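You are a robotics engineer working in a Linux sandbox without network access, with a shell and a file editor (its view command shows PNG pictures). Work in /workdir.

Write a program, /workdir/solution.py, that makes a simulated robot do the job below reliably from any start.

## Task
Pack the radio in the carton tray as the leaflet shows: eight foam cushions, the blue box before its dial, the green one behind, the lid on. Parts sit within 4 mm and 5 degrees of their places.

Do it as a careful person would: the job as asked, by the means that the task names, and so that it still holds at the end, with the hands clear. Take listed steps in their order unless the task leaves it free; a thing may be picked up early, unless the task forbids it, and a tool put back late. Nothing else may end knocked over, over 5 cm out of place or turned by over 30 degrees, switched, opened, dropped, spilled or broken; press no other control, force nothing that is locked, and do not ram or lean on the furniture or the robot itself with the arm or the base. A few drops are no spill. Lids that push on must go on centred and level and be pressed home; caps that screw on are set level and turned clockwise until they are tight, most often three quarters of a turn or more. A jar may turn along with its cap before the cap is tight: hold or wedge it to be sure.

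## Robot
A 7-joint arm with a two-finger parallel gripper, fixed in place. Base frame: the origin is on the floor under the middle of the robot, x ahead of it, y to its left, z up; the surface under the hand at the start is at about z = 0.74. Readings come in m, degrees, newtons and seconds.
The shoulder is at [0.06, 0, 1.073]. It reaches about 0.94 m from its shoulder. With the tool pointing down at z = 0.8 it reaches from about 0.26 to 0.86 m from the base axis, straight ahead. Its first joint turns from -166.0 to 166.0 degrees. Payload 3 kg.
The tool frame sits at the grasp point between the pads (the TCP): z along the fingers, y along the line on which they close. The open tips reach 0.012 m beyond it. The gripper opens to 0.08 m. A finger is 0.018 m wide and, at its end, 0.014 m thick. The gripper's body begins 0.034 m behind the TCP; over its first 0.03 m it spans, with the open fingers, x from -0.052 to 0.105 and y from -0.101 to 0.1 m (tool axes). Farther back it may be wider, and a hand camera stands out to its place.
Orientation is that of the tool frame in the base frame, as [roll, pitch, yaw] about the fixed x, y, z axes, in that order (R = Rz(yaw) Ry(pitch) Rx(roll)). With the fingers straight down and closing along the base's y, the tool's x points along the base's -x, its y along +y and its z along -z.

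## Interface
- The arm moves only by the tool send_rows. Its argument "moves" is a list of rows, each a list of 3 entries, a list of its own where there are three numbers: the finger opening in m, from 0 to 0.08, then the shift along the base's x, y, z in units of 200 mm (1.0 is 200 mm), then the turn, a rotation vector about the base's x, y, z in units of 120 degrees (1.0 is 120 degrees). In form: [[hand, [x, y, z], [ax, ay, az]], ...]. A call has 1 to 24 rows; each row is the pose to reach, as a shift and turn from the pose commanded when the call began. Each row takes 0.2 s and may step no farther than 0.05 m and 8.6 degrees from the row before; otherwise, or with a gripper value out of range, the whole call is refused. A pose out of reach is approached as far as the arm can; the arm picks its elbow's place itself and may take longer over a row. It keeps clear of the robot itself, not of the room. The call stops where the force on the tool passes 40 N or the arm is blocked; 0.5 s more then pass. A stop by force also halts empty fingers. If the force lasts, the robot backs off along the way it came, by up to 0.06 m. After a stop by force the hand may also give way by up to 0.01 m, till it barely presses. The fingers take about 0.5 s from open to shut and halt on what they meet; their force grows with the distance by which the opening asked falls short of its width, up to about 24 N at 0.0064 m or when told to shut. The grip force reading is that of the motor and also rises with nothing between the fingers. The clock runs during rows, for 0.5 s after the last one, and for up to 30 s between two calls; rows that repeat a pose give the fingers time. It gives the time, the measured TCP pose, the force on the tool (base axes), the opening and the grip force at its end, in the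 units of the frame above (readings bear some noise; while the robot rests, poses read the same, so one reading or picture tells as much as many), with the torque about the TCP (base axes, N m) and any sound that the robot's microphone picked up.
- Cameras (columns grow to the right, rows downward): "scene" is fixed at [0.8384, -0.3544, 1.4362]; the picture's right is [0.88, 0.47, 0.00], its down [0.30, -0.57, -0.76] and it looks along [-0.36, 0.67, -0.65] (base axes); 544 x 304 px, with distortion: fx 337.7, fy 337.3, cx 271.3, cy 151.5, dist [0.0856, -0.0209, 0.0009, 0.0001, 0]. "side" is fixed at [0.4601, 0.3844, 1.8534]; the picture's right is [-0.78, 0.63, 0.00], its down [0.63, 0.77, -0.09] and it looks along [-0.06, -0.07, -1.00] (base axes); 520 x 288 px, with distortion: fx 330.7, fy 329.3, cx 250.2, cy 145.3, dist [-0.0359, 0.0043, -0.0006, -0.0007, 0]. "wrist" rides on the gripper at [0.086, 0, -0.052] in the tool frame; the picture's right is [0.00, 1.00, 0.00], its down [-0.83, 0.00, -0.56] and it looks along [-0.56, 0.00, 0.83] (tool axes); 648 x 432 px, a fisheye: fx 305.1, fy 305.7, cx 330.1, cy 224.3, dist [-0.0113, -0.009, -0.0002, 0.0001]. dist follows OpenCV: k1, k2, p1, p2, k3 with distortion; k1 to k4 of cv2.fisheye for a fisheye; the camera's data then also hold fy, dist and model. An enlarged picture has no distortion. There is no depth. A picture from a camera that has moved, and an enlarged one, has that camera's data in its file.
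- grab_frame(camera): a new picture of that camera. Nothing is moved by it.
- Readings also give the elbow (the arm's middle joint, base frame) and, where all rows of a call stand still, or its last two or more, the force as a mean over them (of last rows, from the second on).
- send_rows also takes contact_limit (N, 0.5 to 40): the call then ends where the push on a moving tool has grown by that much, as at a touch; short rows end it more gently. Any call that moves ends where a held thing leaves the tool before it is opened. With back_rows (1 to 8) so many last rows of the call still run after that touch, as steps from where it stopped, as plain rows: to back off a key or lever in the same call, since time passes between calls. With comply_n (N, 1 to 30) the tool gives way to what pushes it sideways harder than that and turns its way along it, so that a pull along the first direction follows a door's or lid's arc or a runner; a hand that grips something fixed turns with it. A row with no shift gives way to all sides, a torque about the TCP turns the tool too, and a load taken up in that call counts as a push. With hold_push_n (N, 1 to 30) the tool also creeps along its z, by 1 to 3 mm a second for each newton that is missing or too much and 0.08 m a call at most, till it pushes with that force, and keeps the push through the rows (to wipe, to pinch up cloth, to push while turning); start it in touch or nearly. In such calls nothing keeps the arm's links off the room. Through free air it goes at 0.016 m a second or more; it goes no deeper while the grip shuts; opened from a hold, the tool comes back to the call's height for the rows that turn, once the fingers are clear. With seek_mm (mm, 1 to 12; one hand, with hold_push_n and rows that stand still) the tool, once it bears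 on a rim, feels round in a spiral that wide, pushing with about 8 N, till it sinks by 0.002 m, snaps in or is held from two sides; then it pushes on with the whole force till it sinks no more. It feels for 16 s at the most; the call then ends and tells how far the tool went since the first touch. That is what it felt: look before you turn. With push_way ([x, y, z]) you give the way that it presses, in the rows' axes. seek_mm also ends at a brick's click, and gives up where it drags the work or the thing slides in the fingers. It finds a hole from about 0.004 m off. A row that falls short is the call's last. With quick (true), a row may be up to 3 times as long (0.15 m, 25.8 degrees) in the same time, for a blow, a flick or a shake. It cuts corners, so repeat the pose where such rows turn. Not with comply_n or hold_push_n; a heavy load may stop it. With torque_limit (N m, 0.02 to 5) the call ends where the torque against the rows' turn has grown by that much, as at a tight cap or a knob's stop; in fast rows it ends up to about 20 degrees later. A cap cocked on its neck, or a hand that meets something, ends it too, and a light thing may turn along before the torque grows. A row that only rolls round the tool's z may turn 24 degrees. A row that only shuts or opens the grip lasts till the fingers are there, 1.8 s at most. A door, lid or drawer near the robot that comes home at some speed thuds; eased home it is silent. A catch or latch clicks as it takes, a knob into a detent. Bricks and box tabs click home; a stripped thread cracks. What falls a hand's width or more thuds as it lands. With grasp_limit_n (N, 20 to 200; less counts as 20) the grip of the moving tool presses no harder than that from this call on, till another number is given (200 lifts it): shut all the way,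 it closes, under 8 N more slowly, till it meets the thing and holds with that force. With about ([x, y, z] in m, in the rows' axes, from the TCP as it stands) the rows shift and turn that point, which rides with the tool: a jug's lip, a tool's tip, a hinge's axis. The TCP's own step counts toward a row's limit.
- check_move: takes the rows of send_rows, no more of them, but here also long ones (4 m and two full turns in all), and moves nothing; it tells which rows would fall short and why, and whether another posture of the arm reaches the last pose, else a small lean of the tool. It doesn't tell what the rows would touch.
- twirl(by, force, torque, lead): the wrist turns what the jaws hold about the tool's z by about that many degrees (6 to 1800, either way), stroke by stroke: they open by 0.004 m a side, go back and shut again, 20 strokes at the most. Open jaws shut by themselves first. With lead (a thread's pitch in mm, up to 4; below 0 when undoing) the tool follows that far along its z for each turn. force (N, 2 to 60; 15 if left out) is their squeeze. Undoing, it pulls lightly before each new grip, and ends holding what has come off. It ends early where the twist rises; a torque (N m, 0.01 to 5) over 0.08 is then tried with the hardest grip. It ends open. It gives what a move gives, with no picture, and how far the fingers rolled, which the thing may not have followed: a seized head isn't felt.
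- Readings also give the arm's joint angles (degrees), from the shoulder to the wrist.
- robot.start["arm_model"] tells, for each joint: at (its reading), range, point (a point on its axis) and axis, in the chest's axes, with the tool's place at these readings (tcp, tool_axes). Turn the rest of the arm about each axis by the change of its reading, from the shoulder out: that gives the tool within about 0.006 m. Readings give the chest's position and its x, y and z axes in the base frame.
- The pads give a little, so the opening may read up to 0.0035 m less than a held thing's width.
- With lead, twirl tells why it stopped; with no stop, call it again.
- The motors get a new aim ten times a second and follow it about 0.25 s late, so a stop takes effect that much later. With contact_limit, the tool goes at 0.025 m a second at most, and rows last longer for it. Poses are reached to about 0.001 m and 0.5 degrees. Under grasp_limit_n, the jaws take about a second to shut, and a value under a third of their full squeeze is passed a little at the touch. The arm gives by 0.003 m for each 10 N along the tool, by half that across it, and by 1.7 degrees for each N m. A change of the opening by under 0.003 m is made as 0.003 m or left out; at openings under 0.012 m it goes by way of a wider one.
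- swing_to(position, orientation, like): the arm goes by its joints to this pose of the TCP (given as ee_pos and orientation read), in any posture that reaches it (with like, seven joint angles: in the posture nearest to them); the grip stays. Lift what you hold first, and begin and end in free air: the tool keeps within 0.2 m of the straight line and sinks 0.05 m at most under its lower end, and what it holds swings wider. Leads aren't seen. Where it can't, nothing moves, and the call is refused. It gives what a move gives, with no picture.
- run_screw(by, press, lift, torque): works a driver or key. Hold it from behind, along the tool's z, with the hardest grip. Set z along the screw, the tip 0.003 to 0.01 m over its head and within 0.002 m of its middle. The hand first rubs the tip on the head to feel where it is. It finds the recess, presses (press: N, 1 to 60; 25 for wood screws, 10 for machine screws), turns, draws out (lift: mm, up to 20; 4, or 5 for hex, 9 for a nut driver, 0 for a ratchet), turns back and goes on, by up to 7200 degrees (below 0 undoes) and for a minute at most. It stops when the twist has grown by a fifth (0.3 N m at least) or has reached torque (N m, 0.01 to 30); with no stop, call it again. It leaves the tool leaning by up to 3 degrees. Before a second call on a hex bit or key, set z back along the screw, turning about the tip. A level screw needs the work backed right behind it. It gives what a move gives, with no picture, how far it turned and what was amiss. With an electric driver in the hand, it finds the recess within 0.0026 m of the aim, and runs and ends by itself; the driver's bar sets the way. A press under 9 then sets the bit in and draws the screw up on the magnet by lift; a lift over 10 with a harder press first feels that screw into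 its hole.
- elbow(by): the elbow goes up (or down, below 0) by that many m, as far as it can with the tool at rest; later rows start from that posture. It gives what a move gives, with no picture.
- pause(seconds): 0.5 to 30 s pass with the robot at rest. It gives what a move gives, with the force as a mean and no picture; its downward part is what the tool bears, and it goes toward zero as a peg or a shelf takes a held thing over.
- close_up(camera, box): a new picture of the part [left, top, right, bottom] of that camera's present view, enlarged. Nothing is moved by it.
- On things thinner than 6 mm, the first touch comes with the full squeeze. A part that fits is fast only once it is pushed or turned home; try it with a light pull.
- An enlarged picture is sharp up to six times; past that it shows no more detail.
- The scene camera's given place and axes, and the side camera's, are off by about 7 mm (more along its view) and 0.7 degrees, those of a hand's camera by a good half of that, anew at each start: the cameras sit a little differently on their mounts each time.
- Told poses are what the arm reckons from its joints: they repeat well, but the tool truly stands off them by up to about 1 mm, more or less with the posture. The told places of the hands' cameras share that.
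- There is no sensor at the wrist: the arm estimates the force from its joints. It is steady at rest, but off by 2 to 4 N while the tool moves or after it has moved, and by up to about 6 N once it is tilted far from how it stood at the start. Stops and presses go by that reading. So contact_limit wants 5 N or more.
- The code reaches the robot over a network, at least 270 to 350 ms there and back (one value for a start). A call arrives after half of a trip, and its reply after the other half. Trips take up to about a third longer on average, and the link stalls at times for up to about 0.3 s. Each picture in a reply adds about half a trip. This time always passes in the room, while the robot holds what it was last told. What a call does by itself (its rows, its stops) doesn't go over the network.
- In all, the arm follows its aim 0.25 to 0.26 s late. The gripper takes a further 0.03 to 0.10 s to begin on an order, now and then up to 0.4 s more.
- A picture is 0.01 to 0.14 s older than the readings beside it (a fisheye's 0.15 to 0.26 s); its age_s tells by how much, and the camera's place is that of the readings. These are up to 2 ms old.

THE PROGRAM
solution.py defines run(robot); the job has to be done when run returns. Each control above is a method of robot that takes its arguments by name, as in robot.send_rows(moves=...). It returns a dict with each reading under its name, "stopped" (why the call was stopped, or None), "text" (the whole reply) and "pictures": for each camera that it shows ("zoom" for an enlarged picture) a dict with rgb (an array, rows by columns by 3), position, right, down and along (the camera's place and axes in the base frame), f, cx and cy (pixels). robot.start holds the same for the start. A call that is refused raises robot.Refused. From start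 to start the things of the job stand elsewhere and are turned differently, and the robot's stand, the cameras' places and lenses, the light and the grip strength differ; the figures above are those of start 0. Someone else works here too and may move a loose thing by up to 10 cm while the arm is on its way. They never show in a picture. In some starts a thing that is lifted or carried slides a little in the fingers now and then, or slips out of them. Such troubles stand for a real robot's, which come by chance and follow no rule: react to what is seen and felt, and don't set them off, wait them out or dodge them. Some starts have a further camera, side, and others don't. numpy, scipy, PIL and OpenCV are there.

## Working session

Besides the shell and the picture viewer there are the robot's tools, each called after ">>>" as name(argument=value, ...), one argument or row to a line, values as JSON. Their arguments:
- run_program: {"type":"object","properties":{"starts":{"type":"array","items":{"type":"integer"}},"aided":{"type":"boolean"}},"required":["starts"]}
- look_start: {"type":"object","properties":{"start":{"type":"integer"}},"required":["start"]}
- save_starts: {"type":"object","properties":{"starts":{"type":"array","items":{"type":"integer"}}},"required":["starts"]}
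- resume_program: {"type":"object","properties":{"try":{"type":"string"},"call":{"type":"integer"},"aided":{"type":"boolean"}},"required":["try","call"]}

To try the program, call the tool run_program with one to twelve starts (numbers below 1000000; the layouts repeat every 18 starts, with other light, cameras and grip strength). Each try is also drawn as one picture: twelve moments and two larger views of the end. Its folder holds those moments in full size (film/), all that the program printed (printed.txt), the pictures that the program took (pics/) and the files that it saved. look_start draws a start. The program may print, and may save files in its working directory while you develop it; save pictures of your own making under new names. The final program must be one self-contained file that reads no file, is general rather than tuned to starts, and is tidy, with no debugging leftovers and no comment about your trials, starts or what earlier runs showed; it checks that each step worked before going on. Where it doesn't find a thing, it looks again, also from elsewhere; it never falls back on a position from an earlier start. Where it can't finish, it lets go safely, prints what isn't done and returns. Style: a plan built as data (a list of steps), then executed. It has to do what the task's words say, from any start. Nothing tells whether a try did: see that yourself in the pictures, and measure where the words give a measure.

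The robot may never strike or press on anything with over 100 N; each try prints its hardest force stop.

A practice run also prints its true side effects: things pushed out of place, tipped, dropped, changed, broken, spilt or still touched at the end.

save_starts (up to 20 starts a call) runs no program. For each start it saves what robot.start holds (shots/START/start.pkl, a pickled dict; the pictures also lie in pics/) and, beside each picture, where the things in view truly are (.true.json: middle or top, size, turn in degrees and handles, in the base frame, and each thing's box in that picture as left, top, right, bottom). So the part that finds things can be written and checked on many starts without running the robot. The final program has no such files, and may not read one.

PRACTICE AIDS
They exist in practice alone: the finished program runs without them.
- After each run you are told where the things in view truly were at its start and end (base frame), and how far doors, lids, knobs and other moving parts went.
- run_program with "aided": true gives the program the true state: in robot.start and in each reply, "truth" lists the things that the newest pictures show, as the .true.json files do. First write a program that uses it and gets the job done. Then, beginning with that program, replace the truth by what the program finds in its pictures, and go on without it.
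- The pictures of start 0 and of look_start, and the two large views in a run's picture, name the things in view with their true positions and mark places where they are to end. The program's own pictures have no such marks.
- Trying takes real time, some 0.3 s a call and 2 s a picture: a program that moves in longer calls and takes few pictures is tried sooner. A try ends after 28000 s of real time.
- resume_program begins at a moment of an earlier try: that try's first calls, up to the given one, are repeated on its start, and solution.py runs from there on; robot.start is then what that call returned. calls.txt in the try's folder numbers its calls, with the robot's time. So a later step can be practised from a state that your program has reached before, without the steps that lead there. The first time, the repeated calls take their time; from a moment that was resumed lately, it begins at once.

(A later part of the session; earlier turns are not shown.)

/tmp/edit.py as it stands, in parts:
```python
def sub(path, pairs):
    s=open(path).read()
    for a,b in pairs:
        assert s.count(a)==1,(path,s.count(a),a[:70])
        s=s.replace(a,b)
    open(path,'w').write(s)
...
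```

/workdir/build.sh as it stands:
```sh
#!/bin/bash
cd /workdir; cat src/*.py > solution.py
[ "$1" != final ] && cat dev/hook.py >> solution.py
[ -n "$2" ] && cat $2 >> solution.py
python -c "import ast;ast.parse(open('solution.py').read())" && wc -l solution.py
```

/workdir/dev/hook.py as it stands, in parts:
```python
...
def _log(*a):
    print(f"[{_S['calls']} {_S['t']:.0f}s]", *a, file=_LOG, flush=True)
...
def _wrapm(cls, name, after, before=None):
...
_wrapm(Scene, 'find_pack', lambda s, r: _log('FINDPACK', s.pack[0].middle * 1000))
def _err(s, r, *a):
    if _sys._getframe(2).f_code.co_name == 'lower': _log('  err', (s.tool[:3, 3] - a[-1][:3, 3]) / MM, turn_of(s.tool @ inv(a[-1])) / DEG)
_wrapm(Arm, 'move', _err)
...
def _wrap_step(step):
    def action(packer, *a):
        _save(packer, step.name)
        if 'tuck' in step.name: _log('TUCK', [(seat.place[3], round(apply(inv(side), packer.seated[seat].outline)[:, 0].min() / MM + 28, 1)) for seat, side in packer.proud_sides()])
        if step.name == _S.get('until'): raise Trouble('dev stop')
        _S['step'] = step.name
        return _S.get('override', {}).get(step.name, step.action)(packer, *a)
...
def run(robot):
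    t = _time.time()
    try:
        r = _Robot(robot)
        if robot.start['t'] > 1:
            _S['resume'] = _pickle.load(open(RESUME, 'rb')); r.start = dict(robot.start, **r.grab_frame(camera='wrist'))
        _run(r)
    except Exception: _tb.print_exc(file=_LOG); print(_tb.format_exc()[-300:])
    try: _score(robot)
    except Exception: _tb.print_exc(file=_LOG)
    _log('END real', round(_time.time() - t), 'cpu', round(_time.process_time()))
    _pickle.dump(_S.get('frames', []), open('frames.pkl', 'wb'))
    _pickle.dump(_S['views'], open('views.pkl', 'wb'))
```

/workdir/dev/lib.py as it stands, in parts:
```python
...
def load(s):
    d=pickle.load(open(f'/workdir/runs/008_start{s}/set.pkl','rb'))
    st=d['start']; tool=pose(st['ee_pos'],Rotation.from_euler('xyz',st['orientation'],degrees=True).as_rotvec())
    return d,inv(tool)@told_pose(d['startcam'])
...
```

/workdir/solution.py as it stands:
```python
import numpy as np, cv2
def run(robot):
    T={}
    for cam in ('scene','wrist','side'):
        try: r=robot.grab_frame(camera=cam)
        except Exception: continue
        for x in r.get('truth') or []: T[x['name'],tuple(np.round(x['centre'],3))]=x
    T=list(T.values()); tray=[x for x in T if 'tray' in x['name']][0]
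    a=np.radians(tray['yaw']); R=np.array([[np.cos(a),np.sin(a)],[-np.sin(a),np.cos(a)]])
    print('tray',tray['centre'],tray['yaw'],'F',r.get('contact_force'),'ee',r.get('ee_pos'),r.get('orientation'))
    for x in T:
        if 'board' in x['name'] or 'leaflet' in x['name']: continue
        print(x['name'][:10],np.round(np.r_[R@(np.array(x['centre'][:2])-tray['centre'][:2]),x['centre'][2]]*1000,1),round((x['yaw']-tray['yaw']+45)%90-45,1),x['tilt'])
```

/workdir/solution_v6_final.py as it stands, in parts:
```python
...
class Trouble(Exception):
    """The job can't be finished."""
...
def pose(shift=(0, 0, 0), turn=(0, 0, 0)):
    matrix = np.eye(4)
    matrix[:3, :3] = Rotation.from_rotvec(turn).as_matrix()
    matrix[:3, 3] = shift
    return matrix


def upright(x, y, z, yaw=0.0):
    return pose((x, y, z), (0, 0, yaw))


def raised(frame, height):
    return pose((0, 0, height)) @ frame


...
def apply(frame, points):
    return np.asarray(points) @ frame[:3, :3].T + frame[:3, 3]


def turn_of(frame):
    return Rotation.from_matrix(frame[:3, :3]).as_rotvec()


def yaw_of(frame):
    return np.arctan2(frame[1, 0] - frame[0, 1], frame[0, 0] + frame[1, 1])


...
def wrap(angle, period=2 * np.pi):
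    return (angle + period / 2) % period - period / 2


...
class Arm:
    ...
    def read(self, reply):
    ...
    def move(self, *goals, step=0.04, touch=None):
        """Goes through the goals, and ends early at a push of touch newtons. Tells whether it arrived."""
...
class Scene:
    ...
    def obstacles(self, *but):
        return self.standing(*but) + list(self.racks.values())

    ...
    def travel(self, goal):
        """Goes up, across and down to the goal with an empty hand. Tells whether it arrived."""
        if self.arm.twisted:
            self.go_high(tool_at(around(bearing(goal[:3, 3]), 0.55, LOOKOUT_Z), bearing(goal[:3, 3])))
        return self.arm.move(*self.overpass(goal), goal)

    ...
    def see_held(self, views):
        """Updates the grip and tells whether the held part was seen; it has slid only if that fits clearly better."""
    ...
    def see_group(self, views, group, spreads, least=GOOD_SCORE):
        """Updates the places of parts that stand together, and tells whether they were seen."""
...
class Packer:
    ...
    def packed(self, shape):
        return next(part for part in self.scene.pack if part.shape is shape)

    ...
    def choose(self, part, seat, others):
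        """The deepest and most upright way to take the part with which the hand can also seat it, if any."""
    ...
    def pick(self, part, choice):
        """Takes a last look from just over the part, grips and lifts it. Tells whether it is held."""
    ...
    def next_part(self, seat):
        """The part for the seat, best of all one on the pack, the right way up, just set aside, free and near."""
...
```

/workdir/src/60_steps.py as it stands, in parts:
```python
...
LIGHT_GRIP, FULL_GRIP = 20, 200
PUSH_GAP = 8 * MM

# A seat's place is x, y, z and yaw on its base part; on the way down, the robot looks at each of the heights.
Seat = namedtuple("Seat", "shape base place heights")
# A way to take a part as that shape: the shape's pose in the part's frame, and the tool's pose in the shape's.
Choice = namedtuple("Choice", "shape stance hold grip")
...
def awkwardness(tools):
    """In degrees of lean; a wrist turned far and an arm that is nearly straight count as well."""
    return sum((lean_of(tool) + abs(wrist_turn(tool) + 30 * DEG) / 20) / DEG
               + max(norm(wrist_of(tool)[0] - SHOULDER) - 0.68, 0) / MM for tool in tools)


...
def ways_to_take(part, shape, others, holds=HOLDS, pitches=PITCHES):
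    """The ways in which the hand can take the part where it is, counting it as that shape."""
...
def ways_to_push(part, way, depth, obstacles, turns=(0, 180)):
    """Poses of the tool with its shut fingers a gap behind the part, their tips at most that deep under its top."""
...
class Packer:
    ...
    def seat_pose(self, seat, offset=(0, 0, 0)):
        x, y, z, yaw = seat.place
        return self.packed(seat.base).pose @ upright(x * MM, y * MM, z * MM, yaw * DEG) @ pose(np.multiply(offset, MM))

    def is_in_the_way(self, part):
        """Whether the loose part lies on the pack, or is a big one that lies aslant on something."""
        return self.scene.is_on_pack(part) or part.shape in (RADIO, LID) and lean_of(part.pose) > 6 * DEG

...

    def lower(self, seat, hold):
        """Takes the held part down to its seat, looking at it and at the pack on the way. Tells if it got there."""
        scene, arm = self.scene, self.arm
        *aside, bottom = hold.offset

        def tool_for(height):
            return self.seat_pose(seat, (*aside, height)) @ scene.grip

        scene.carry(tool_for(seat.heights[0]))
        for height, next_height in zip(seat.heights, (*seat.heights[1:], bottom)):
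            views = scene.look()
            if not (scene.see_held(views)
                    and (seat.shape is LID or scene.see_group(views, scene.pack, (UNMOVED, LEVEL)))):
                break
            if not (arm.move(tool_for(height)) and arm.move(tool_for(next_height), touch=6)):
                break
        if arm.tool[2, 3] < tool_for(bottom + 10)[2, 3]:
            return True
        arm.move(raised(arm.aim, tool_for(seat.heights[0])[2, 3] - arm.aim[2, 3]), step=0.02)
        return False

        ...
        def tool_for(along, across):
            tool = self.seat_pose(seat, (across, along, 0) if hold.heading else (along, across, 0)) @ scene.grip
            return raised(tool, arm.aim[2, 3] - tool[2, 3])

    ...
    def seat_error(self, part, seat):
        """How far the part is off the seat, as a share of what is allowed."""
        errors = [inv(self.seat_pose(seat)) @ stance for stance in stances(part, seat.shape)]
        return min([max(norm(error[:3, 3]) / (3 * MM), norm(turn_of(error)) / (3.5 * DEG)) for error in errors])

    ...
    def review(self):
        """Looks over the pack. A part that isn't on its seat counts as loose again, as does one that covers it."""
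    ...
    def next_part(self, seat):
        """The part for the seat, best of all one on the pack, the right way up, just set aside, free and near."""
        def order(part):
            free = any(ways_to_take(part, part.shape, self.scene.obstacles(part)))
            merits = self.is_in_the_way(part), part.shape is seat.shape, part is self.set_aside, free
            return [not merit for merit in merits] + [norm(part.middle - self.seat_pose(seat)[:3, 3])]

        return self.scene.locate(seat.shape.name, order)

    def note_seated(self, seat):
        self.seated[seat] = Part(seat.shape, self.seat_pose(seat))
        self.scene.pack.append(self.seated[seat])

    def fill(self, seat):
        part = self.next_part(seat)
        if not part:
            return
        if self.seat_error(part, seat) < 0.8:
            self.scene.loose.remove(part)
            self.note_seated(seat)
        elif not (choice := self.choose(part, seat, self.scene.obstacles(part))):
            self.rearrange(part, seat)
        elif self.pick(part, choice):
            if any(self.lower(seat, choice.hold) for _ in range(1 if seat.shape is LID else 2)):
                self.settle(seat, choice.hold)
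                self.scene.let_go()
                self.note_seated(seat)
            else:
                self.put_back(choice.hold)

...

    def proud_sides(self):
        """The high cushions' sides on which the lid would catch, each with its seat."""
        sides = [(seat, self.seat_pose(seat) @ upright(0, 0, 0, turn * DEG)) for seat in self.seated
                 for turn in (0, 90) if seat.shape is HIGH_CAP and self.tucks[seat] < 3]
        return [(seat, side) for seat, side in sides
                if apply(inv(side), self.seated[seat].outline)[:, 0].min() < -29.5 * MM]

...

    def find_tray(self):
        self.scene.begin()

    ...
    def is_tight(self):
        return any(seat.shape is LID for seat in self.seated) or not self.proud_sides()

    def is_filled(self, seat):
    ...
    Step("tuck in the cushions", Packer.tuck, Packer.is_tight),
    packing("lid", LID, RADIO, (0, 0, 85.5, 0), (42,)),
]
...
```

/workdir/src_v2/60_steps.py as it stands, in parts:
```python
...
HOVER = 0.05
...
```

View /workdir/v/a.png

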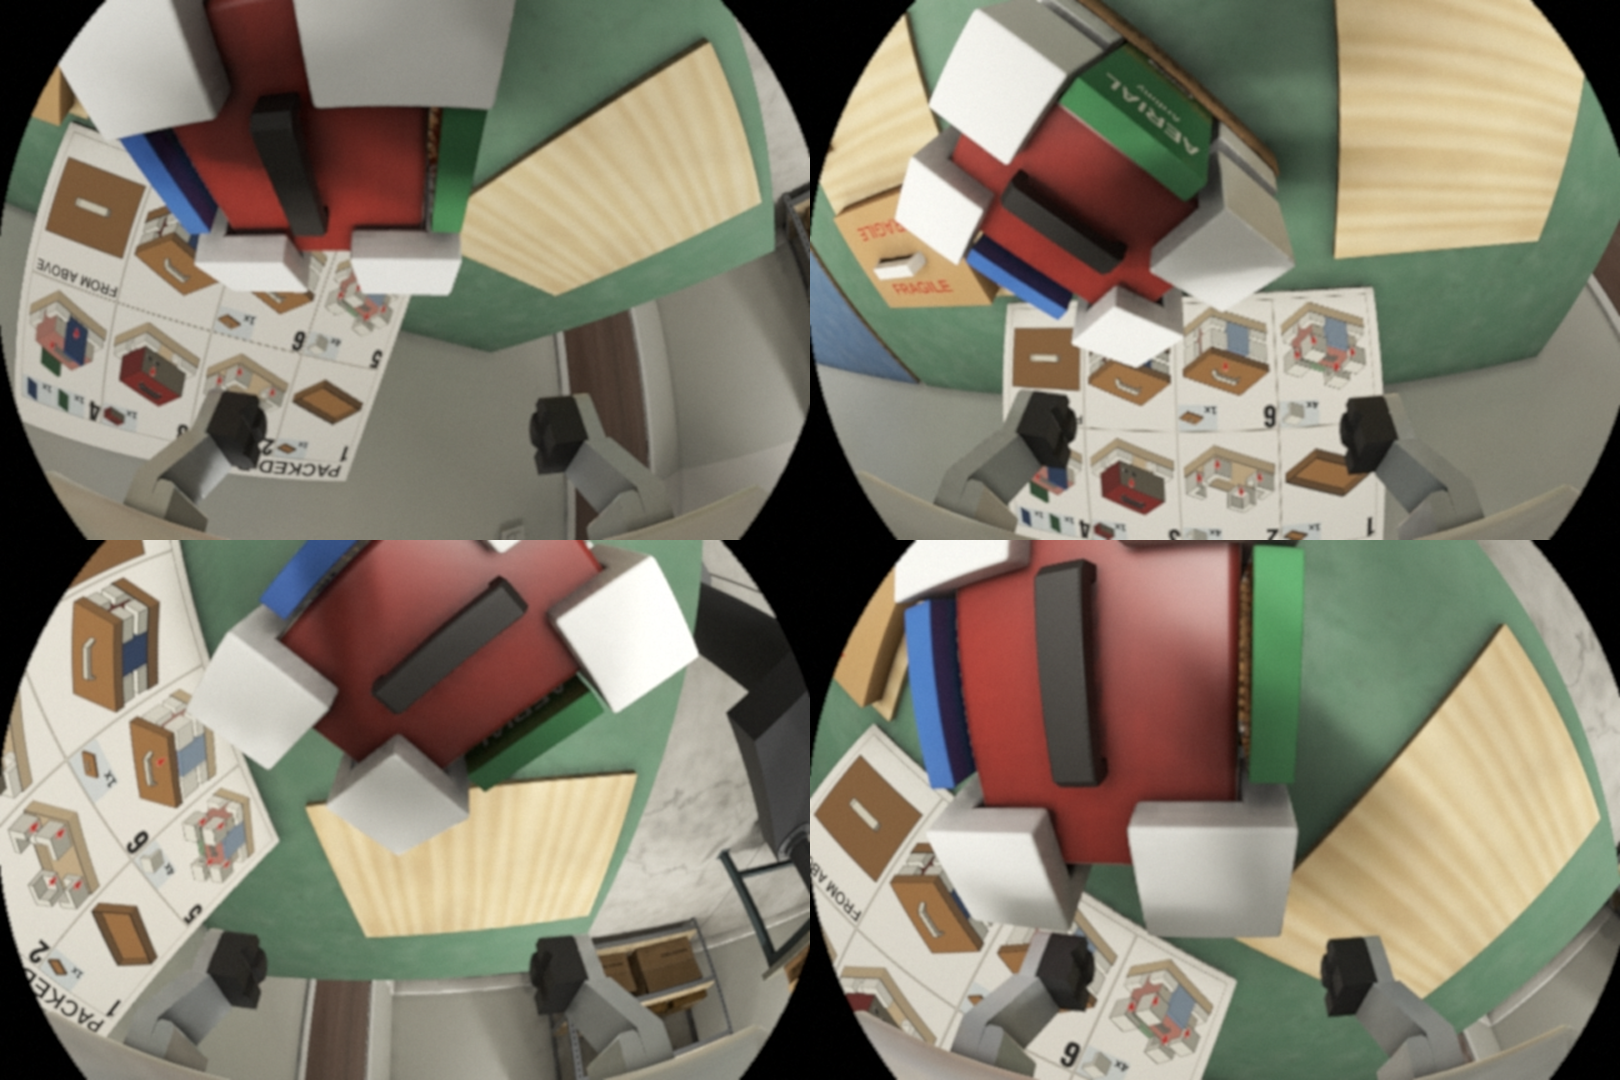

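```bash
cd /workdir && cat /tmp/edit.py; python - <<'E'
import sys; sys.path.insert(0,'/tmp')
from edit import *
p='src/60_steps.py'
sub(p,[
('''PUSH_GAP = 8 * MM
''','''PUSH_GAP = 8 * MM
# The lid goes on with one corner dipped well outside of its cushion, and is drawn back before the others follow.
# For each point of that way: millimetres towards that corner and over the seat, and degrees of dip along each side.
HOOKING = [(3.5, 50, 5.8, 7.8), (3.5, 25.3, 5.8, 7.8), (-2.5, 25.3, 5.8, 7.8), (-2.5, 5, 0, 0), (0, 3, 0, 0)]
'''),
('''    def lower(self, seat, hold):
''','''    def hook_on(self, seat):
        """Takes the held lid down over the cushions, its nearest corner first. Tells whether nothing caught."""
        x, y, _ = np.sign(apply(inv(self.seat_pose(seat)), SHOULDER))
        poses = [self.seat_pose(seat, (x * out, y * out, height)) @ pose(turn=(-y * across * DEG, x * along * DEG, 0))
                 for out, height, along, across in HOOKING]
        return all(self.arm.move(place @ self.scene.grip, touch=6 if number % 2 else None)
                   for number, place in enumerate(poses))

    def lower(self, seat, hold):
'''),
('''            if not (scene.see_held(views)
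                    and (seat.shape is LID or scene.see_group(views, scene.pack, (UNMOVED, LEVEL)))):
                break
            if not (arm.move(tool_for(height)) and arm.move(tool_for(next_height), touch=6)):
                break
''','''            if not scene.see_held(views):
                break
            if seat.shape is LID:
                lined_up = self.hook_on(seat)
            else:
                lined_up = scene.see_group(views, scene.pack, (UNMOVED, LEVEL)) and arm.move(tool_for(height))
            if not (lined_up and arm.move(tool_for(next_height), touch=6)):
                break
'''),
('''        """The part for the seat, best of all one on the pack, the right way up, just set aside, free and near."""
        def order(part):
            free = any(ways_to_take(part, part.shape, self.scene.obstacles(part)))
            merits = self.is_in_the_way(part), part.shape is seat.shape, part is self.set_aside, free
            return [not merit for merit in merits] + [norm(part.middle - self.seat_pose(seat)[:3, 3])]
''','''        """The part for the seat: best one at it, in the way, the right way up, just set aside, free, or near."""
        def order(part):
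            merits = (self.seat_error(part, seat) < 3, self.is_in_the_way(part), part.shape is seat.shape,
                      part is self.set_aside, any(ways_to_take(part, part.shape, self.scene.obstacles(part))))
            return [not merit for merit in merits] + [norm(part.middle - self.seat_pose(seat)[:3, 3])]
'''),
('''            self.note_seated(seat)
        elif not (choice''','''            self.note_seated(seat)
        elif self.seat_error(part, seat) < 3 and self.proud_sides(part, seat):
            self.push_home(part, seat)
        elif not (choice'''),
('''LID, RADIO, (0, 0, 85.5, 0), (42,))''','''LID, RADIO, (0, 0, 85.5, 0), (50,))'''),
('''        return any(seat.shape is LID for seat in self.seated) or not self.proud_sides()
''','''        return any(seat.shape is LID for seat in self.seated) or not self.proud_seats()
'''),
])
s=open(p).read()
a=s.index('    def proud_sides(self):'); b=s.index('    def find_tray(self):')
s=s[:a]+'''    def proud_sides(self, part, seat):
        """How far a high cushion stands out where the lid would catch on it, and the way to push it back."""
        frame = self.seat_pose(seat)
        distances = -28 * MM - apply(inv(frame), part.outline)[:, :2].min(axis=0)
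        return [(distance, way) for distance, way in zip(distances, frame[:3, :2].T)
                if distance > 1.5 * MM and seat.shape is HIGH_CAP and self.tucks[seat] < MOST_TUCKS]

    def proud_seats(self):
        return [seat for seat, part in self.seated.items() if self.proud_sides(part, seat)]

    def push_home(self, part, seat):
        """Pushes a high cushion up to the radio with the side of the shut fingers."""
        scene, arm = self.scene, self.arm
        distance, way = max(self.proud_sides(part, seat), key=lambda side: side[0])
        self.tucks[seat] += 1
        tools = list(ways_to_push(part, way, 0.02, scene.obstacles()))
        if not tools:
            return
        outside = min(tools, key=lambda tool: awkwardness([tool]))
        arm.opening = 0
        if scene.travel(raised(outside, 0.035)):
            if arm.move(outside, touch=6):
                arm.move(pose((PUSH_GAP + distance + 1.2 * MM) * way) @ outside, step=0.001)
                part.pose = self.seat_pose(seat)
            arm.move(outside, raised(outside, HOVER), step=0.01)

    def tuck(self):
        seat = self.proud_seats()[0]
        self.push_home(self.seated[seat], seat)
        self.review()

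'''+s[b:]
s=s.replace('PUSH_GAP = 8 * MM\n','PUSH_GAP = 8 * MM\nMOST_TUCKS = 4\n')
open(p,'w').write(s)
h='dev/hook.py'
sub(h,[("[(seat.place[3], round(apply(inv(side), packer.seated[seat].outline)[:, 0].min() / MM + 28, 1)) for seat, side in packer.proud_sides()]","[(seat.place[3], [round(d / MM, 1) for d, w in packer.proud_sides(packer.seated[seat], seat)]) for seat in packer.proud_seats()]"),
("def _err(s, r, *a):\n    if _sys._getframe(2).f_code.co_name == 'lower':","_wrapm(Packer, 'push_home', None, lambda s, p, seat: _log('PUSHHOME', seat.place[3], [round(d / MM, 1) for d, w in s.proud_sides(p, seat)], f'error {s.seat_error(p, seat):.1f}'))\ndef _err(s, r, *a):\n    if _sys._getframe(2).f_code.co_name == 'lower' or _sys._getframe(3).f_code.co_name == 'hook_on':"),
("turn_of(s.tool @ inv(a[-1])) / DEG)","turn_of(s.tool @ inv(a[-1])) / DEG, 'F', s.force)")])
E
for r in 043_start71 029_start34 048_start1008 048_start1004 048_start1011 043_start72 043_start67; do echo $r $(grep -E "STEP [0-9]+ lid" runs/$r/log.txt | tr '\n' ' '); done
```

```text
def sub(path, pairs):
    s=open(path).read()
    for a,b in pairs:
        assert s.count(a)==1,(path,s.count(a),a[:70])
        s=s.replace(a,b)
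    open(path,'w').write(s)
def between(path, start, end, new):
    s=open(path).read(); assert s.count(start)==1,(start,s.count(start)); i=s.index(start); j=s.index(end,i+1)
    open(path,'w').write(s[:i]+new+s[j:])
043_start71 [312 761s] STEP 14 lid [374 908s] STEP 16 lid
029_start34 [340 803s] STEP 16 lid [352 840s] STEP 17 lid
048_start1008 [318 755s] STEP 14 lid
048_start1004 [398 1009s] STEP 17 lid
048_start1011 [316 730s] STEP 14 lid
043_start72 [323 786s] STEP 15 lid
043_start67 [313 763s] STEP 14 lid
```

```bash
cd /workdir && python - <<'E'
import sys; sys.path.insert(0,'/tmp')
from edit import *
sub('dev/hook.py',[("_S['resume'] = _pickle.load(open(RESUME, 'rb'));","_S['resume'] = min((_pickle.load(open(f, 'rb')) for f in ([RESUME] if isinstance(RESUME, str) else RESUME)), key=lambda st: norm(st['arm']['tool'][:3, 3] - robot.start['ee_pos']));")])
E
cat > /tmp/lidtest.py <<'E'
RESUME=['/workdir/runs/%s.pkl'%x for x in ('048_start1008/state14','048_start1004/state17','048_start1011/state14','043_start72/state15','043_start67/state14','043_start71/state14')]
def _truth(packer):
    T = {}
    for cam in ('scene', 'wrist'):
        for x in packer.scene.robot.grab_frame(camera=cam).get('truth') or []: T[x['name'], tuple(np.round(x['centre'], 3))] = x
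    T = list(T.values()); rad = [x for x in T if 'table radio' in x['name']] or [x for x in T if 'tray' in x['name']]
    F = inv(upright(*rad[0]['centre'][:2], 0, yaw_of(packer.packed(RADIO).pose)))
    return ' '.join(f"{x['name'][:4]}{(apply(F, x['centre']) / MM).round().astype(int).tolist()}t{wrap(x['tilt'],90):.0f}" for x in T if x['centre'][2] > 0.83 and 'leaf' not in x['name'])
def _lidtest(packer, seat):
    part = packer.next_part(seat); choice = packer.choose(part, seat, packer.scene.obstacles(part))
    assert packer.pick(part, choice)
    _log('CORNER', np.sign(apply(inv(packer.seat_pose(seat)), SHOULDER)))
    for dx, dy in [(0, 0), (2, 2), (-2, -2), (2, -2), (-2, 2), (3, 3), (-3, -3), (0, 0)]:
        s2 = seat._replace(place=(dx, dy, 85.5, 0))
        ok = packer.lower(s2, choice.hold)
        _log('LIDTEST', dx, dy, ok, _truth(packer))
        packer.arm.move(raised(packer.arm.aim, 0.05), step=0.01)
    raise Trouble('test')
_S['override'] = {'lid': _lidtest}
E
./build.sh dev /tmp/lidtest.py
```

```text
1680 solution.py
```

>>> resume_program(
  try="048_start1008",
  call=318,
  aided=true,
)

```text
start 1008: the program ran to its end; ended at 930 s after 117 calls; force stops 1, the hardest at 40 N; side effects: none; picture: runs/052_start1008/film.png
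truly, at the start (base frame, m): shallow carton tray middle [0.51, 0.381, 0.757], turned 83.0 degrees; foam cushion cap middle [0.125, 0.545, 0.777], turned -43.0 degrees; foam cushion cap middle [0.192, 0.483, 0.777], turned 47.0 degrees; foam cushion cap middle [0.26, 0.421, 0.777], turned 137.0 degrees; foam cushion cap middle [0.328, 0.494, 0.777], turned -133.0 degrees; foam cushion cap middle [0.26, 0.556, 0.777], turned 179.0 degrees; foam cushion cap middle [0.193, 0.619, 0.777], turned -87.0 degrees; foam cushion cap middle [0.328, 0.63, 0.777], turned 5.0 degrees; foam cushion cap middle [0.396, 0.567, 0.777], turned 91.0 degrees; red table radio middle [0.565, 0.143, 0.802], turned 37.0 degrees; blue lead box middle [0.682, 0.042, 0.811], turned 44.0 degrees; green aerial box middle [0.712, 0.01, 0.811], turned 44.0 degrees; carton lid with a handle middle [0.757, 0.224, 0.773], turned -46.0 degrees; board for foam cushions middle [0.274, 0.571, 0.744], turned -43.0 degrees
truly, at the end (base frame, m): shallow carton tray middle [0.511, 0.381, 0.757], turned 84.0 degrees; foam cushion cap middle [0.458, 0.316, 0.772], turned -6.0 degrees; foam cushion cap middle [0.473, 0.457, 0.772], turned -96.0 degrees; foam cushion cap middle [0.564, 0.447, 0.772], turned 174.0 degrees; foam cushion cap middle [0.549, 0.306, 0.772], turned 84.0 degrees; foam cushion cap middle [0.501, 0.546, 0.768], turned 18.0 degrees; foam cushion cap middle [0.459, 0.316, 0.842], turned 32.0 degrees; foam cushion cap middle [0.565, 0.447, 0.842], turned -135.0 degrees; foam cushion cap middle [0.622, 0.341, 0.768], turned 95.0 degrees; red table radio middle [0.512, 0.382, 0.815], turned 84.0 degrees; blue lead box middle [0.575, 0.375, 0.804], turned 84.0 degrees; green aerial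 box middle [0.447, 0.388, 0.804], turned 84.0 degrees; carton lid with a handle middle [0.51, 0.38, 0.872], turned 84.0 degrees; leaflet for the packed radio middle [0.694, 0.586, 0.873], turned -46.0 degrees; board for the radio middle [0.71, 0.165, 0.755], turned -46.0 degrees; board for foam cushions middle [0.274, 0.571, 0.744], turned -43.0 degrees
Stopped because test. Not done: lid
```

```bash
cd /workdir && r=$(ls -d runs/0* | tail -1); grep -v -E "inspect|CHOOSE" $r/log.txt | cut -c1-210 | head -100
```

```text
[1 0s] STEP 1 lid
[9 776s]   v3 pick lidx1 0.83/117 moved [ 0.3 -0.1  0.4][ 0.   0.1 -0. ] vs [ 0.  -0.4 -0.1] yaw -0.2 tilt 0.2/0
[12 782s] fingers 0 -> 16.1 F [-0.3  2.1 -0.2]
[13 784s] CORNER [-1.  1.  1.]
[15 788s] elbow JOINTS [33.2, 44.2, -14.0, 88.4, 12.8, 48.7, 38.0] [0.3031, 0.135, 1.2441]
[18 794s]   v4 see_held lidx1 0.74/88 moved [ 0.5 -0.3  0.2][-0.1  0.2 -0. ] vs [ 0.7 -0.  -0.1] yaw 0.2 tilt 0.2/0
[19 796s]   err [-0.7 -0.   0.5] [-0.2  0.3 -0. ] F [ 0.5  1.1 -0.1]
[20 798s]   err [-0.3  0.3 -0.1] [-0.2  0.3 -0. ] F [-0.7  0.4  0.4]
[21 800s]   err [-0.3 -0.3  0.2] [ 0.1 -0.1 -0.1] F [-2.2  1.2 -0.7]
[22 802s]   err [-0.6  0.1  0.3] [ 0.2  0.1 -0.1] F [ 1.5  1.  -0.1]
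[23 803s]   err [ 0.1  0.4 -0.2] [ 0.3  0.1 -0.1] F [ 0.5  0.5 -0.2]
[24 804s] STOP row 2: touch [509.6 382.  889.6] F [-0.3, 0.7, 0.8] w 0.0161
[24 804s]   err [-0.2  0.7  3.4] [ 0.3  0.1 -0.1] F [-0.3  0.7  0.8]
[24 804s] lower True [0.9 0.3 3.4][ 0.1 -0.3 -0.1] [-0.3  0.7  0.8]
[26 804s] LIDTEST 0 0 True foam[72, 45, 842]t0 foam[-70, 45, 842]t0 foam[71, -46, 842]t0 foam[-70, -45, 842]t0 cart[0, 0, 872]t0
[30 810s]   v5 see_held lidx1 0.73/88 moved [0.3 0.1 0.1][-0.1  0.2 -0. ] vs [ 0.7 -0.5 -0.5] yaw -0.0 tilt 0.2/0
[31 813s]   err [ 0.5 -0.5  0.5] [ 0.1 -0.   0.2] F [-0.2  1.7 -1.7]
[32 815s]   err [ 0.4 -0.4  0.1] [-0.  -0.   0.2] F [-0.9  1.4  0.9]
[33 816s]   err [ 0.5 -1.  -0.1] [-0.3  0.1  0.2] F [-2.6 -1.5 -1. ]
[34 818s]   err [ 0.4 -0.7 -0.2] [-0.  -0.1  0.1] F [-0.9  0.   0.4]
[35 819s]   err [ 0.6 -0.1 -0.1] [ 0.1 -0.2  0.1] F [ 0.8 -0.3 -0.7]
[36 820s] STOP row 2: touch [508.7 383.7 889.7] F [-0.4, 0.3, 1.0] w 0.0161
[36 820s]   err [ 0.5 -0.1  3.4] [ 0.2 -0.1  0.1] F [-0.4  0.3  1. ]
[36 820s] lower True [ 0.1 -0.6  3.4][-0.1 -0.2  0.1] [-0.4  0.3  1. ]
[38 820s] LIDTEST 2 2 True foam[72, 45, 842]t0 foam[-69, 45, 842]t0 foam[71, -46, 842]t0 foam[-70, -45, 842]t0 cart[2, 1, 872]t0
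[42 827s]   v6 see_held lidx1 0.76/87 moved [-0.1 -0.1 -0.2][-0.1  0.2 -0.1] vs [-0.1  0.2 -0.2] yaw 0.3 tilt 0.2/0
[43 829s]   err [-0.5 -0.1  0.5] [-0.1 -0.   0.2] F [ 0.1  2.9 -2.6]
[44 831s]   err [-1.   0.   0.5] [-0.1 -0.   0.1] F [-0.1  0.4 -1. ]
[45 832s]   err [-0.8  0.3  0.2] [-0.1  0.3  0.1] F [-3.3  1.6 -1. ]
[46 834s]   err [-0.8 -0.4 -0.1] [-0.  -0.   0.2] F [-1.5  1.   0.7]
[47 835s]   err [-0.2  0.6  0.1] [-0.1 -0.2  0.2] F [-0.4  0.3 -1. ]
[48 837s] STOP row 2: touch [511.3 379.9 889.5] F [-1.1, -0.3, 1.3] w 0.0161
[48 837s]   err [-0.3  0.6  3.4] [-0.1 -0.2  0.2] F [-1.1 -0.3  1.3]
[48 837s] lower True [0.5 0.2 3.4][-0.3  0.   0.2] [-1.1 -0.3  1.3]
[50 837s] LIDTEST -2 -2 True foam[71, 45, 842]t0 foam[-72, 45, 842]t0 foam[70, -45, 842]t0 foam[-70, -45, 842]t0 cart[-2, -1, 872]t0
[54 843s]   v7 see_held lidx1 0.75/86 moved [0.2 0.3 0.1][-0.3  0.   0. ] vs [ 0.5 -0.   0.2] yaw 0.2 tilt 0.2/0
[55 845s]   err [-0.3 -0.1  0.7] [ 0.  -0.1  0.1] F [0.4 2.  0.6]
[56 847s]   err [-0.2  0.  -0. ] [0.  0.  0.1] F [-0.2  1.  -1.5]
[57 848s]   err [-0.5 -0.5 -0.4] [-0.3  0.3  0. ] F [-4.7  0.  -1.6]
[58 850s]   err [-0.1 -0.8  0. ] [0.  0.  0.2] F [-0.7  1.2 -0.3]
[59 852s]   err [ 0.4 -0.3  0.4] [ 0.1 -0.1  0.2] F [-0.4  1.5 -0.2]
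[60 853s] STOP row 2: touch [512.9 383.3 889.8] F [-1.2, 0.8, 0.9] w 0.0161
[60 853s]   err [ 0.6 -0.1  3.5] [0.  0.  0.2] F [-1.2  0.8  0.9]
[60 853s] lower True [-0.1 -0.6  3.5][ 0.  -0.   0.2] [-1.2  0.8  0.9]
[62 853s] LIDTEST 2 -2 True foam[71, 45, 842]t0 foam[-70, 45, 842]t0 foam[70, -45, 842]t0 foam[-70, -45, 842]t0 cart[0, -1, 872]t0
[66 859s]   v8 see_held lidx1 0.74/86 moved [-0.   0.  -0.1][-0.   0.1 -0. ] vs [ 0.2  0.3 -0.1] yaw 0.3 tilt 0.1/0
[67 861s]   err [-0.4 -0.  -0.5] [-0.  -0.1 -0. ] F [ 0.5  1.9 -0.6]
[68 863s]   err [ 0.1  0.3 -0.3] [-0.  -0.1 -0. ] F [ 0.4  2.  -2.4]
[69 865s]   err [0.2 0.2 0.2] [-0.  -0.1 -0. ] F [-0.2  1.5 -0.3]
[70 866s]   err [ 0.3 -0.5 -0.4] [ 0.3 -0.1  0.1] F [ 0.2  1.7 -0.4]
[71 868s]   err [ 0.6  0.1 -0.3] [ 0.4 -0.2  0.1] F [ 0.9  4.2 -0.1]
[72 869s] STOP row 2: touch [508.3 380.2 889.6] F [1.1, 1.7, 0.8] w 0.0161
[72 869s]   err [0.4 0.3 3.4] [0.  0.1 0.1] F [1.1 1.7 0.8]
[72 869s] lower True [ 0.4 -0.3  3.4][ 0.1 -0.   0.1] [1.1 1.7 0.8]
[74 869s] LIDTEST -2 2 True foam[71, 45, 842]t0 foam[-69, 45, 842]t0 foam[70, -45, 842]t0 foam[-70, -44, 842]t0 cart[-2, 3, 872]t0
[78 875s]   v9 see_held lidx1 0.75/85 moved [-0.  -0.1  0. ][ 0.   0.1 -0. ] vs [ 0.8 -0.3 -0.6] yaw 0.2 tilt 0.1/0
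[79 878s]   err [0.1 0.1 0.2] [0.  0.1 0. ] F [-0.2  1.2 -0.8]
[80 880s]   err [-0.3 -0.2  0.1] [0.  0.1 0. ] F [ 0.   1.9 -0.1]
[81 881s]   err [ 0.1 -1.2 -0.4] [-0.3 -0.1  0.1] F [-0.6 -1.   1. ]
[82 883s]   err [-0.3 -0.2  0.9] [-0.1 -0.6  0.4] F [0.7 0.5 1.8]
[83 884s]   err [ 0.2 -0.   1. ] [ 0.2 -0.4 -0. ] F [1.5 0.7 3. ]
[84 885s] STOP row 2: touch [508.4 385.3 891.5] F [0.2, 0.7, 1.5] w 0.0161
[84 885s]   err [1.1 0.4 5.3] [ 0.6 -0.3  0.4] F [0.2 0.7 1.5]
[84 885s] lower True [ 1.  -1.2  5.3][-0.2 -0.6  0.4] [0.2 0.7 1.5]
[86 885s] LIDTEST 3 3 True foam[72, 46, 841]t-1 foam[-70, 46, 841]t-1 foam[69, -46, 841]t0 foam[-71, -59, 833]t0 cart[2, 2, 874]t3 foam[69, -46, 842]t0 foam[-71, -59, 834]t0 cart[2, 1, 874]t3
[90 892s]   v10 see_held lidx1 0.75/86 moved [ 0.  -0.5  0. ][2.3 1.7 0. ] vs [ 0.6 -0.2 -0.2] yaw 0.8 tilt 3.0/3
[91 894s]   err [ 0.  -0.4  0.3] [-0.   0.3 -0.1] F [0.  1.2 0.1]
[92 896s]   err [-0.2 -0.5 -0.3] [-0.   0.3 -0.1] F [-1.6 -1.1 -0.4]
[93 897s]   err [-0.8 -0.3 -0.4] [-0.1  0.2 -0.1] F [-1.7  1.6  1.4]
[94 899s]   err [ 0.  -0.1  1. ] [ 0.7  0.1 -0.2] F [1.6 2.  1.5]
[95 900s]   err [0.6 0.3 0.8] [ 0.4  0.1 -0.2] F [0.3 2.2 1.4]
[96 902s] STOP row 2: touch [512.9 378.5 891.7] F [-1.6, 0.9, 0.9] w 0.0161
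[96 902s]   err [0.8 0.1 5.4] [-0.   0.2 -0.1] F [-1.6  0.9  0.9]
[96 902s] lower True [ 0.1 -0.6  5.4][ 0.2  0.  -0.1] [-1.6  0.9  0.9]
[98 902s] LIDTEST -3 -3 True foam[80, 46, 839]t-26 foam[-71, 48, 840]t0 foam[70, -45, 841]t0 cart[-2, 0, 874]t5 foam[71, -45, 841]t0
[102 908s]   v11 see_held lidx1 0.78/85 moved [-0.1  0.5 -0.4][-2.3 -4.  -0.1] vs [0.6 0.2 0.3] yaw 0.0 tilt 4.6/5
[103 910s]   err [ 0.3 -0.3  0.1] [ 0.2  0.1 -0.2] F [-0.2  1.9 -0.6]
[104 912s]   err [-0.1 -0.3 -0.5] [ 0.2  0.1 -0.2] F [0.3 1.3 0.9]
[105 913s]   err [ 0.2 -0.5 -0.3] [ 0.1  0.2 -0.1] F [-0.9  0.6 -1. ]
[106 915s]   err [-0.5  0.1  0.4] [ 0.3 -0.1  0.1] F [ 0.4 -0.4 -0.6]
[107 916s]   err [-0.  -0.1  0.1] [ 0.3 -0.1  0.1] F [-0.7  1.4 -0.3]
[108 918s] STOP row 2: touch [510.4 381.4 889.5] F [-1.3, 0.8, 0.3] w 0.0161
[108 918s]   err [ 0.5 -0.1  3.7] [-0.1  0.2 -0. ] F [-1.3  0.8  0.3]
[108 918s] lower True [-0.2 -0.4  3.7][ 0.2  0.1 -0. ] [-1.3  0.8  0.3]
[110 918s] LIDTEST 0 0 True foam[-70, 46, 842]t0 foam[70, -45, 842]t0 cart[-1, 2, 872]t0 foam[-71, 46, 842]t0
[111 921s] PRINT Stopped because test. Not done: lid
[112 924s] STOP row 2: touch [510.  381.1 889.5] F [-1.3, 1.2, 0.6] w 0.0161
[115 929s] SCORE low 0.9/0,0.7/0,0.4/0,0.6/0,94.0/24,80.9/11 high 1.4,0.9 radio 1.4/0 blue  1.1/0 green 0.7/0 lid 1.4/0
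[115 929s] END real 311 cpu 4
```

```bash
cd /workdir && sed -i 's/(-2.5, 25.3, 5.8, 7.8), (-2.5, 5, 0, 0)/(-3, 25.3, 5.8, 7.8), (-2.5, 5, 0, 0)/' src/60_steps.py && sed -i 's/\[(0, 0), (2, 2), (-2, -2), (2, -2), (-2, 2), (3, 3), (-3, -3), (0, 0)\]/[(0, 0), (1.5, 1.5), (-1.5, -1.5), (1.5, -1.5), (-1.5, 1.5), (2.2, 2.2), (-2.2, -2.2), (2.2, -2.2), (-2.2, 2.2)]/' /tmp/lidtest.py && ./build.sh dev /tmp/lidtest.py
```

```text
1680 solution.py
```

>>> resume_program(
  try="043_start71",
  call=312,
  aided=true,
)

```text
start 71: the program ran to its end; ended at 948 s after 123 calls; force stops 0; side effects: none; picture: runs/053_start71/film.png
truly, at the start (base frame, m): shallow carton tray middle [0.521, 0.489, 0.757], turned -9.0 degrees; foam cushion cap middle [0.106, 0.692, 0.777], turned -53.0 degrees; foam cushion cap middle [0.161, 0.618, 0.777], turned 37.0 degrees; foam cushion cap middle [0.216, 0.545, 0.777], turned 127.0 degrees; foam cushion cap middle [0.296, 0.605, 0.777], turned -143.0 degrees; foam cushion cap middle [0.241, 0.678, 0.777], turned 169.0 degrees; foam cushion cap middle [0.186, 0.752, 0.777], turned -97.0 degrees; foam cushion cap middle [0.321, 0.738, 0.777], turned -5.0 degrees; foam cushion cap middle [0.376, 0.665, 0.777], turned 81.0 degrees; red table radio middle [0.588, 0.209, 0.802], turned -53.0 degrees; blue lead box middle [0.659, 0.114, 0.811], turned 37.0 degrees; green aerial box middle [0.685, 0.079, 0.811], turned 37.0 degrees; carton lid with a handle middle [0.755, 0.285, 0.773], turned -53.0 degrees; board for foam cushions middle [0.257, 0.69, 0.744], turned -53.0 degrees; board for the radio middle [0.701, 0.233, 0.755], turned -53.0 degrees
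truly, at the end (base frame, m): shallow carton tray middle [0.52, 0.489, 0.757], turned -8.0 degrees; foam cushion cap middle [0.584, 0.434, 0.772], turned 82.0 degrees; foam cushion cap middle [0.443, 0.454, 0.772], turned -8.0 degrees; foam cushion cap middle [0.456, 0.545, 0.772], turned -98.0 degrees; foam cushion cap middle [0.444, 0.454, 0.842], turned 45.0 degrees; foam cushion cap middle [0.723, 0.405, 0.777], turned 159.0 degrees; foam cushion cap middle [0.443, 0.724, 0.777], turned 37.0 degrees; foam cushion cap middle [0.597, 0.527, 0.842], turned -165.0 degrees; red table radio middle [0.521, 0.49, 0.815], turned 172.0 degrees; blue lead box middle [0.529, 0.553, 0.804], turned -8.0 degrees; green aerial box middle [0.51, 0.425, 0.804], turned -8.0 degrees; carton lid with a handle middle [0.522, 0.489, 0.872], turned 172.0 degrees; leaflet for the packed radio middle [0.716, 0.665, 0.873], turned -44.0 degrees; board for the radio middle [0.701, 0.233, 0.755], turned -53.0 degrees; board for foam cushions middle [0.257, 0.69, 0.744], turned -53.0 degrees
Stopped because test. Not done: lid
```

>>> resume_program(
  try="048_start1011",
  call=316,
  aided=true,
)

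```text
start 1011: the program ran to its end; ended at 914 s after 127 calls; force stops 0; side effects: none; picture: runs/054_start1011/film.png
truly, at the start (base frame, m): shallow carton tray middle [0.475, 0.514, 0.757], turned -111.0 degrees; foam cushion cap middle [0.078, 0.685, 0.777], turned -50.0 degrees; foam cushion cap middle [0.138, 0.615, 0.777], turned 40.0 degrees; foam cushion cap middle [0.198, 0.545, 0.777], turned 130.0 degrees; foam cushion cap middle [0.274, 0.61, 0.777], turned -140.0 degrees; foam cushion cap middle [0.214, 0.68, 0.777], turned 172.0 degrees; foam cushion cap middle [0.154, 0.75, 0.777], turned -94.0 degrees; foam cushion cap middle [0.29, 0.745, 0.777], turned -2.0 degrees; foam cushion cap middle [0.35, 0.675, 0.777], turned 85.0 degrees; red table radio middle [0.582, 0.209, 0.802], turned 107.0 degrees; blue lead box middle [0.686, 0.113, 0.811], turned 45.0 degrees; green aerial box middle [0.717, 0.082, 0.811], turned 45.0 degrees; carton lid with a handle middle [0.757, 0.297, 0.773], turned -45.0 degrees
truly, at the end (base frame, m): shallow carton tray middle [0.475, 0.513, 0.757], turned -110.0 degrees; foam cushion cap middle [0.407, 0.462, 0.772], turned -20.0 degrees; foam cushion cap middle [0.456, 0.595, 0.772], turned -110.0 degrees; foam cushion cap middle [0.542, 0.564, 0.772], turned 160.0 degrees; foam cushion cap middle [0.494, 0.431, 0.772], turned 70.0 degrees; foam cushion cap middle [0.432, 0.765, 0.773], turned 97.0 degrees; foam cushion cap middle [0.403, 0.449, 0.838], turned 70.0 degrees; foam cushion cap middle [0.568, 0.627, 0.781], turned -113.0 degrees; foam cushion cap middle [0.494, 0.432, 0.842], turned 134.0 degrees; red table radio middle [0.476, 0.513, 0.815], turned 70.0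 degrees; blue lead box middle [0.536, 0.491, 0.804], turned 70.0 degrees; green aerial box middle [0.414, 0.536, 0.804], turned 70.0 degrees; carton lid with a handle middle [0.472, 0.51, 0.873], turned 70.0 degrees; leaflet for the packed radio middle [0.671, 0.692, 0.873], turned -46.0 degrees; board for foam cushions middle [0.229, 0.693, 0.744], turned -50.0 degrees; board for the radio middle [0.711, 0.237, 0.755], turned -45.0 degrees
Stopped because test. Not done: lid
```

```bash
cd /workdir && (cat /tmp/lidtest.py; echo "HOOKING = [(0, 50, 0, 0)]") > /tmp/lidtest2.py && ./build.sh dev /tmp/lidtest2.py
```

```text
1681 solution.py
```

>>> resume_program(
  try="048_start1011",
  call=316,
  aided=true,
)

```text
start 1011: the program ran to its end; ended at 880 s after 99 calls; force stops 0; side effects: cushion on the floor; picture: runs/055_start1011/film.png
truly, at the start (base frame, m): shallow carton tray middle [0.475, 0.514, 0.757], turned -111.0 degrees; foam cushion cap middle [0.078, 0.685, 0.777], turned -50.0 degrees; foam cushion cap middle [0.138, 0.615, 0.777], turned 40.0 degrees; foam cushion cap middle [0.198, 0.545, 0.777], turned 130.0 degrees; foam cushion cap middle [0.274, 0.61, 0.777], turned -140.0 degrees; foam cushion cap middle [0.214, 0.68, 0.777], turned 172.0 degrees; foam cushion cap middle [0.154, 0.75, 0.777], turned -94.0 degrees; foam cushion cap middle [0.29, 0.745, 0.777], turned -2.0 degrees; foam cushion cap middle [0.35, 0.675, 0.777], turned 85.0 degrees; red table radio middle [0.582, 0.209, 0.802], turned 107.0 degrees; blue lead box middle [0.686, 0.113, 0.811], turned 45.0 degrees; green aerial box middle [0.717, 0.082, 0.811], turned 45.0 degrees; carton lid with a handle middle [0.757, 0.297, 0.773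], turned -45.0 degrees
truly, at the end (base frame, m): shallow carton tray middle [0.473, 0.513, 0.757], turned -110.0 degrees; foam cushion cap middle [0.406, 0.462, 0.772], turned -20.0 degrees; foam cushion cap middle [0.541, 0.564, 0.772], turned 160.0 degrees; foam cushion cap middle [0.492, 0.43, 0.772], turned 70.0 degrees; foam cushion cap middle [0.31, 0.643, 0.777], turned -166.0 degrees; foam cushion cap middle [0.247, 0.57, 0.028], turned -165.0 degrees; foam cushion cap middle [0.577, 0.613, 0.779], turned -111.0 degrees; foam cushion cap middle [0.592, 0.401, 0.768], turned 57.0 degrees; red table radio middle [0.474, 0.513, 0.815], turned 70.0 degrees; blue lead box middle [0.535, 0.491, 0.804], turned 69.0 degrees; green aerial box middle [0.413, 0.536, 0.804], turned 70.0 degrees; carton lid with a handle middle [0.472, 0.51, 0.87], turned 70.0 degrees; leaflet for the packed radio middle [0.671, 0.692, 0.873], turned -46.0 degrees; board for foam cushions middle [0.229, 0.693, 0.744], turned -50.0 degrees; board for the radio middle [0.711, 0.237, 0.755], turned -45.0 degrees
Stopped because test. Not done: lid
```

```bash
cd /workdir && for r in $(ls -d runs/0* | tail -3); do echo $r; grep -E "CORNER|LIDTEST|passed|left the|Error" $r/log.txt | cut -c1-170; done
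```

```text
runs/053_start71
[12 788s] CORNER [1. 1. 1.]
[24 808s] LIDTEST 0 0 False foam[70, 45, 842]t0 foam[-70, 46, 842]t0 foam[70, -45, 842]t0 foam[-70, -45, 842]t0 cart[-1, 1, 921]t7 cart[-1, 1, 920]t7
[36 824s] LIDTEST 1.5 1.5 True foam[70, 45, 842]t0 foam[-71, 46, 842]t0 foam[70, -45, 842]t0 foam[-70, -44, 842]t0 cart[2, 3, 872]t0
[48 841s] LIDTEST -1.5 -1.5 True foam[69, 45, 842]t0 foam[-71, 45, 842]t0 foam[69, -46, 842]t0 foam[-71, -45, 842]t0 cart[-2, 0, 872]t0
[60 858s] LIDTEST 1.5 -1.5 True foam[71, 44, 842]t0 foam[-70, 45, 842]t0 foam[70, -47, 842]t0 foam[-70, -46, 842]t0 cart[2, 0, 872]t0
[72 874s] LIDTEST -1.5 1.5 True foam[69, 46, 842]t0 foam[-71, 45, 842]t0 foam[70, -45, 842]t0 foam[-71, -45, 842]t0 cart[-1, 3, 872]t0 foam[-70, -45, 842]t0
[84 891s] LIDTEST 2.2 2.2 True foam[70, 46, 842]t0 foam[-70, 45, 842]t0 foam[70, -46, 842]t0 foam[-70, -45, 842]t0 cart[3, 2, 872]t0
[96 908s] LIDTEST -2.2 -2.2 True foam[70, 45, 842]t0 foam[-70, 46, 842]t0 foam[70, -46, 842]t0 foam[-70, -45, 842]t0 cart[0, 0, 872]t0
[106 922s] LIDTEST 2.2 -2.2 True foam[71, 44, 842]t-3 foam[-85, 45, 838]t0 foam[71, -46, 842]t0 foam[-70, -45, 842]t0 cart[2, -2, 878]t4 foam[-84, 46, 838]t0 cart[1, -2, 
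[116 936s] LIDTEST -2.2 2.2 True foam[70, 44, 842]t0 foam[72, -55, 842]t-22 foam[-70, -45, 842]t0 cart[-1, 1, 877]t6 foam[72, -55, 841]t-22
runs/054_start1011
[14 760s] CORNER [-1.  1.  1.]
[26 778s] LIDTEST 0 0 True foam[71, 45, 842]t0 foam[-70, 46, 842]t0 foam[71, -44, 842]t0 foam[-71, -45, 842]t0 cart[-1, 1, 872]t0
[38 794s] LIDTEST 1.5 1.5 True foam[72, 45, 842]t0 foam[-70, 46, 842]t0 foam[71, -45, 842]t0 foam[-70, -45, 842]t0 cart[0, 2, 872]t0
[49 808s] LIDTEST -1.5 -1.5 False foam[-70, 45, 842]t0 foam[71, -45, 842]t0 foam[-70, -46, 842]t0 cart[0, -3, 922]t5
[61 824s] LIDTEST 1.5 -1.5 True foam[-70, 45, 842]t0 foam[72, -45, 842]t0 foam[-69, -47, 842]t0 cart[1, -1, 872]t0
[73 839s] LIDTEST -1.5 1.5 True foam[-70, 45, 842]t0 foam[71, -45, 842]t0 foam[-70, -46, 842]t0 cart[-2, 2, 872]t0
[85 855s] LIDTEST 2.2 2.2 True foam[-70, 47, 842]t-1 foam[70, -45, 842]t1 foam[-71, -45, 842]t0 cart[-1, 2, 872]t1
[97 870s] LIDTEST -2.2 -2.2 True foam[-71, 45, 842]t0 foam[70, -45, 842]t0 foam[-71, -45, 842]t0 cart[-2, -1, 872]t0
[109 886s] LIDTEST 2.2 -2.2 True foam[-70, 46, 842]t0 foam[72, -46, 842]t0 foam[-70, -46, 842]t0 cart[1, -1, 872]t0
[120 900s] LIDTEST -2.2 2.2 False foam[-70, 46, 842]t0 foam[-70, -45, 842]t0 cart[0, 2, 921]t5
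runs/055_start1011
[14 760s] CORNER [-1.  1.  1.]
[22 773s] LIDTEST 0 0 True foam[-71, 45, 842]t0 foam[-71, -45, 842]t0 cart[-1, 1, 872]t0 foam[-70, -46, 842]t0
[31 785s] LIDTEST 1.5 1.5 False foam[-71, 45, 842]t0 foam[70, -45, 842]t0 foam[-72, -49, 843]t0 cart[1, 0, 921]t3
[40 797s] LIDTEST -1.5 -1.5 False foam[-71, 45, 842]t0 foam[70, -45, 842]t0 cart[-2, -1, 922]t1
[48 808s] LIDTEST 1.5 -1.5 True foam[-71, 45, 842]t0 cart[0, 0, 874]t5 cart[0, 0, 875]t5
[57 820s] LIDTEST -1.5 1.5 False foam[-70, 47, 842]t0 foam[74, -47, 843]t0 cart[-1, 1, 921]t5
[66 832s] LIDTEST 2.2 2.2 False foam[-70, 47, 842]t0 cart[2, 2, 921]t3
[75 845s] LIDTEST -2.2 -2.2 False foam[-70, 50, 843]t-10 cart[-4, 1, 921]t5
[84 857s] LIDTEST 2.2 -2.2 False cart[1, -3, 920]t2
[92 868s] LIDTEST -2.2 2.2 True cart[-4, 1, 870]t1
```

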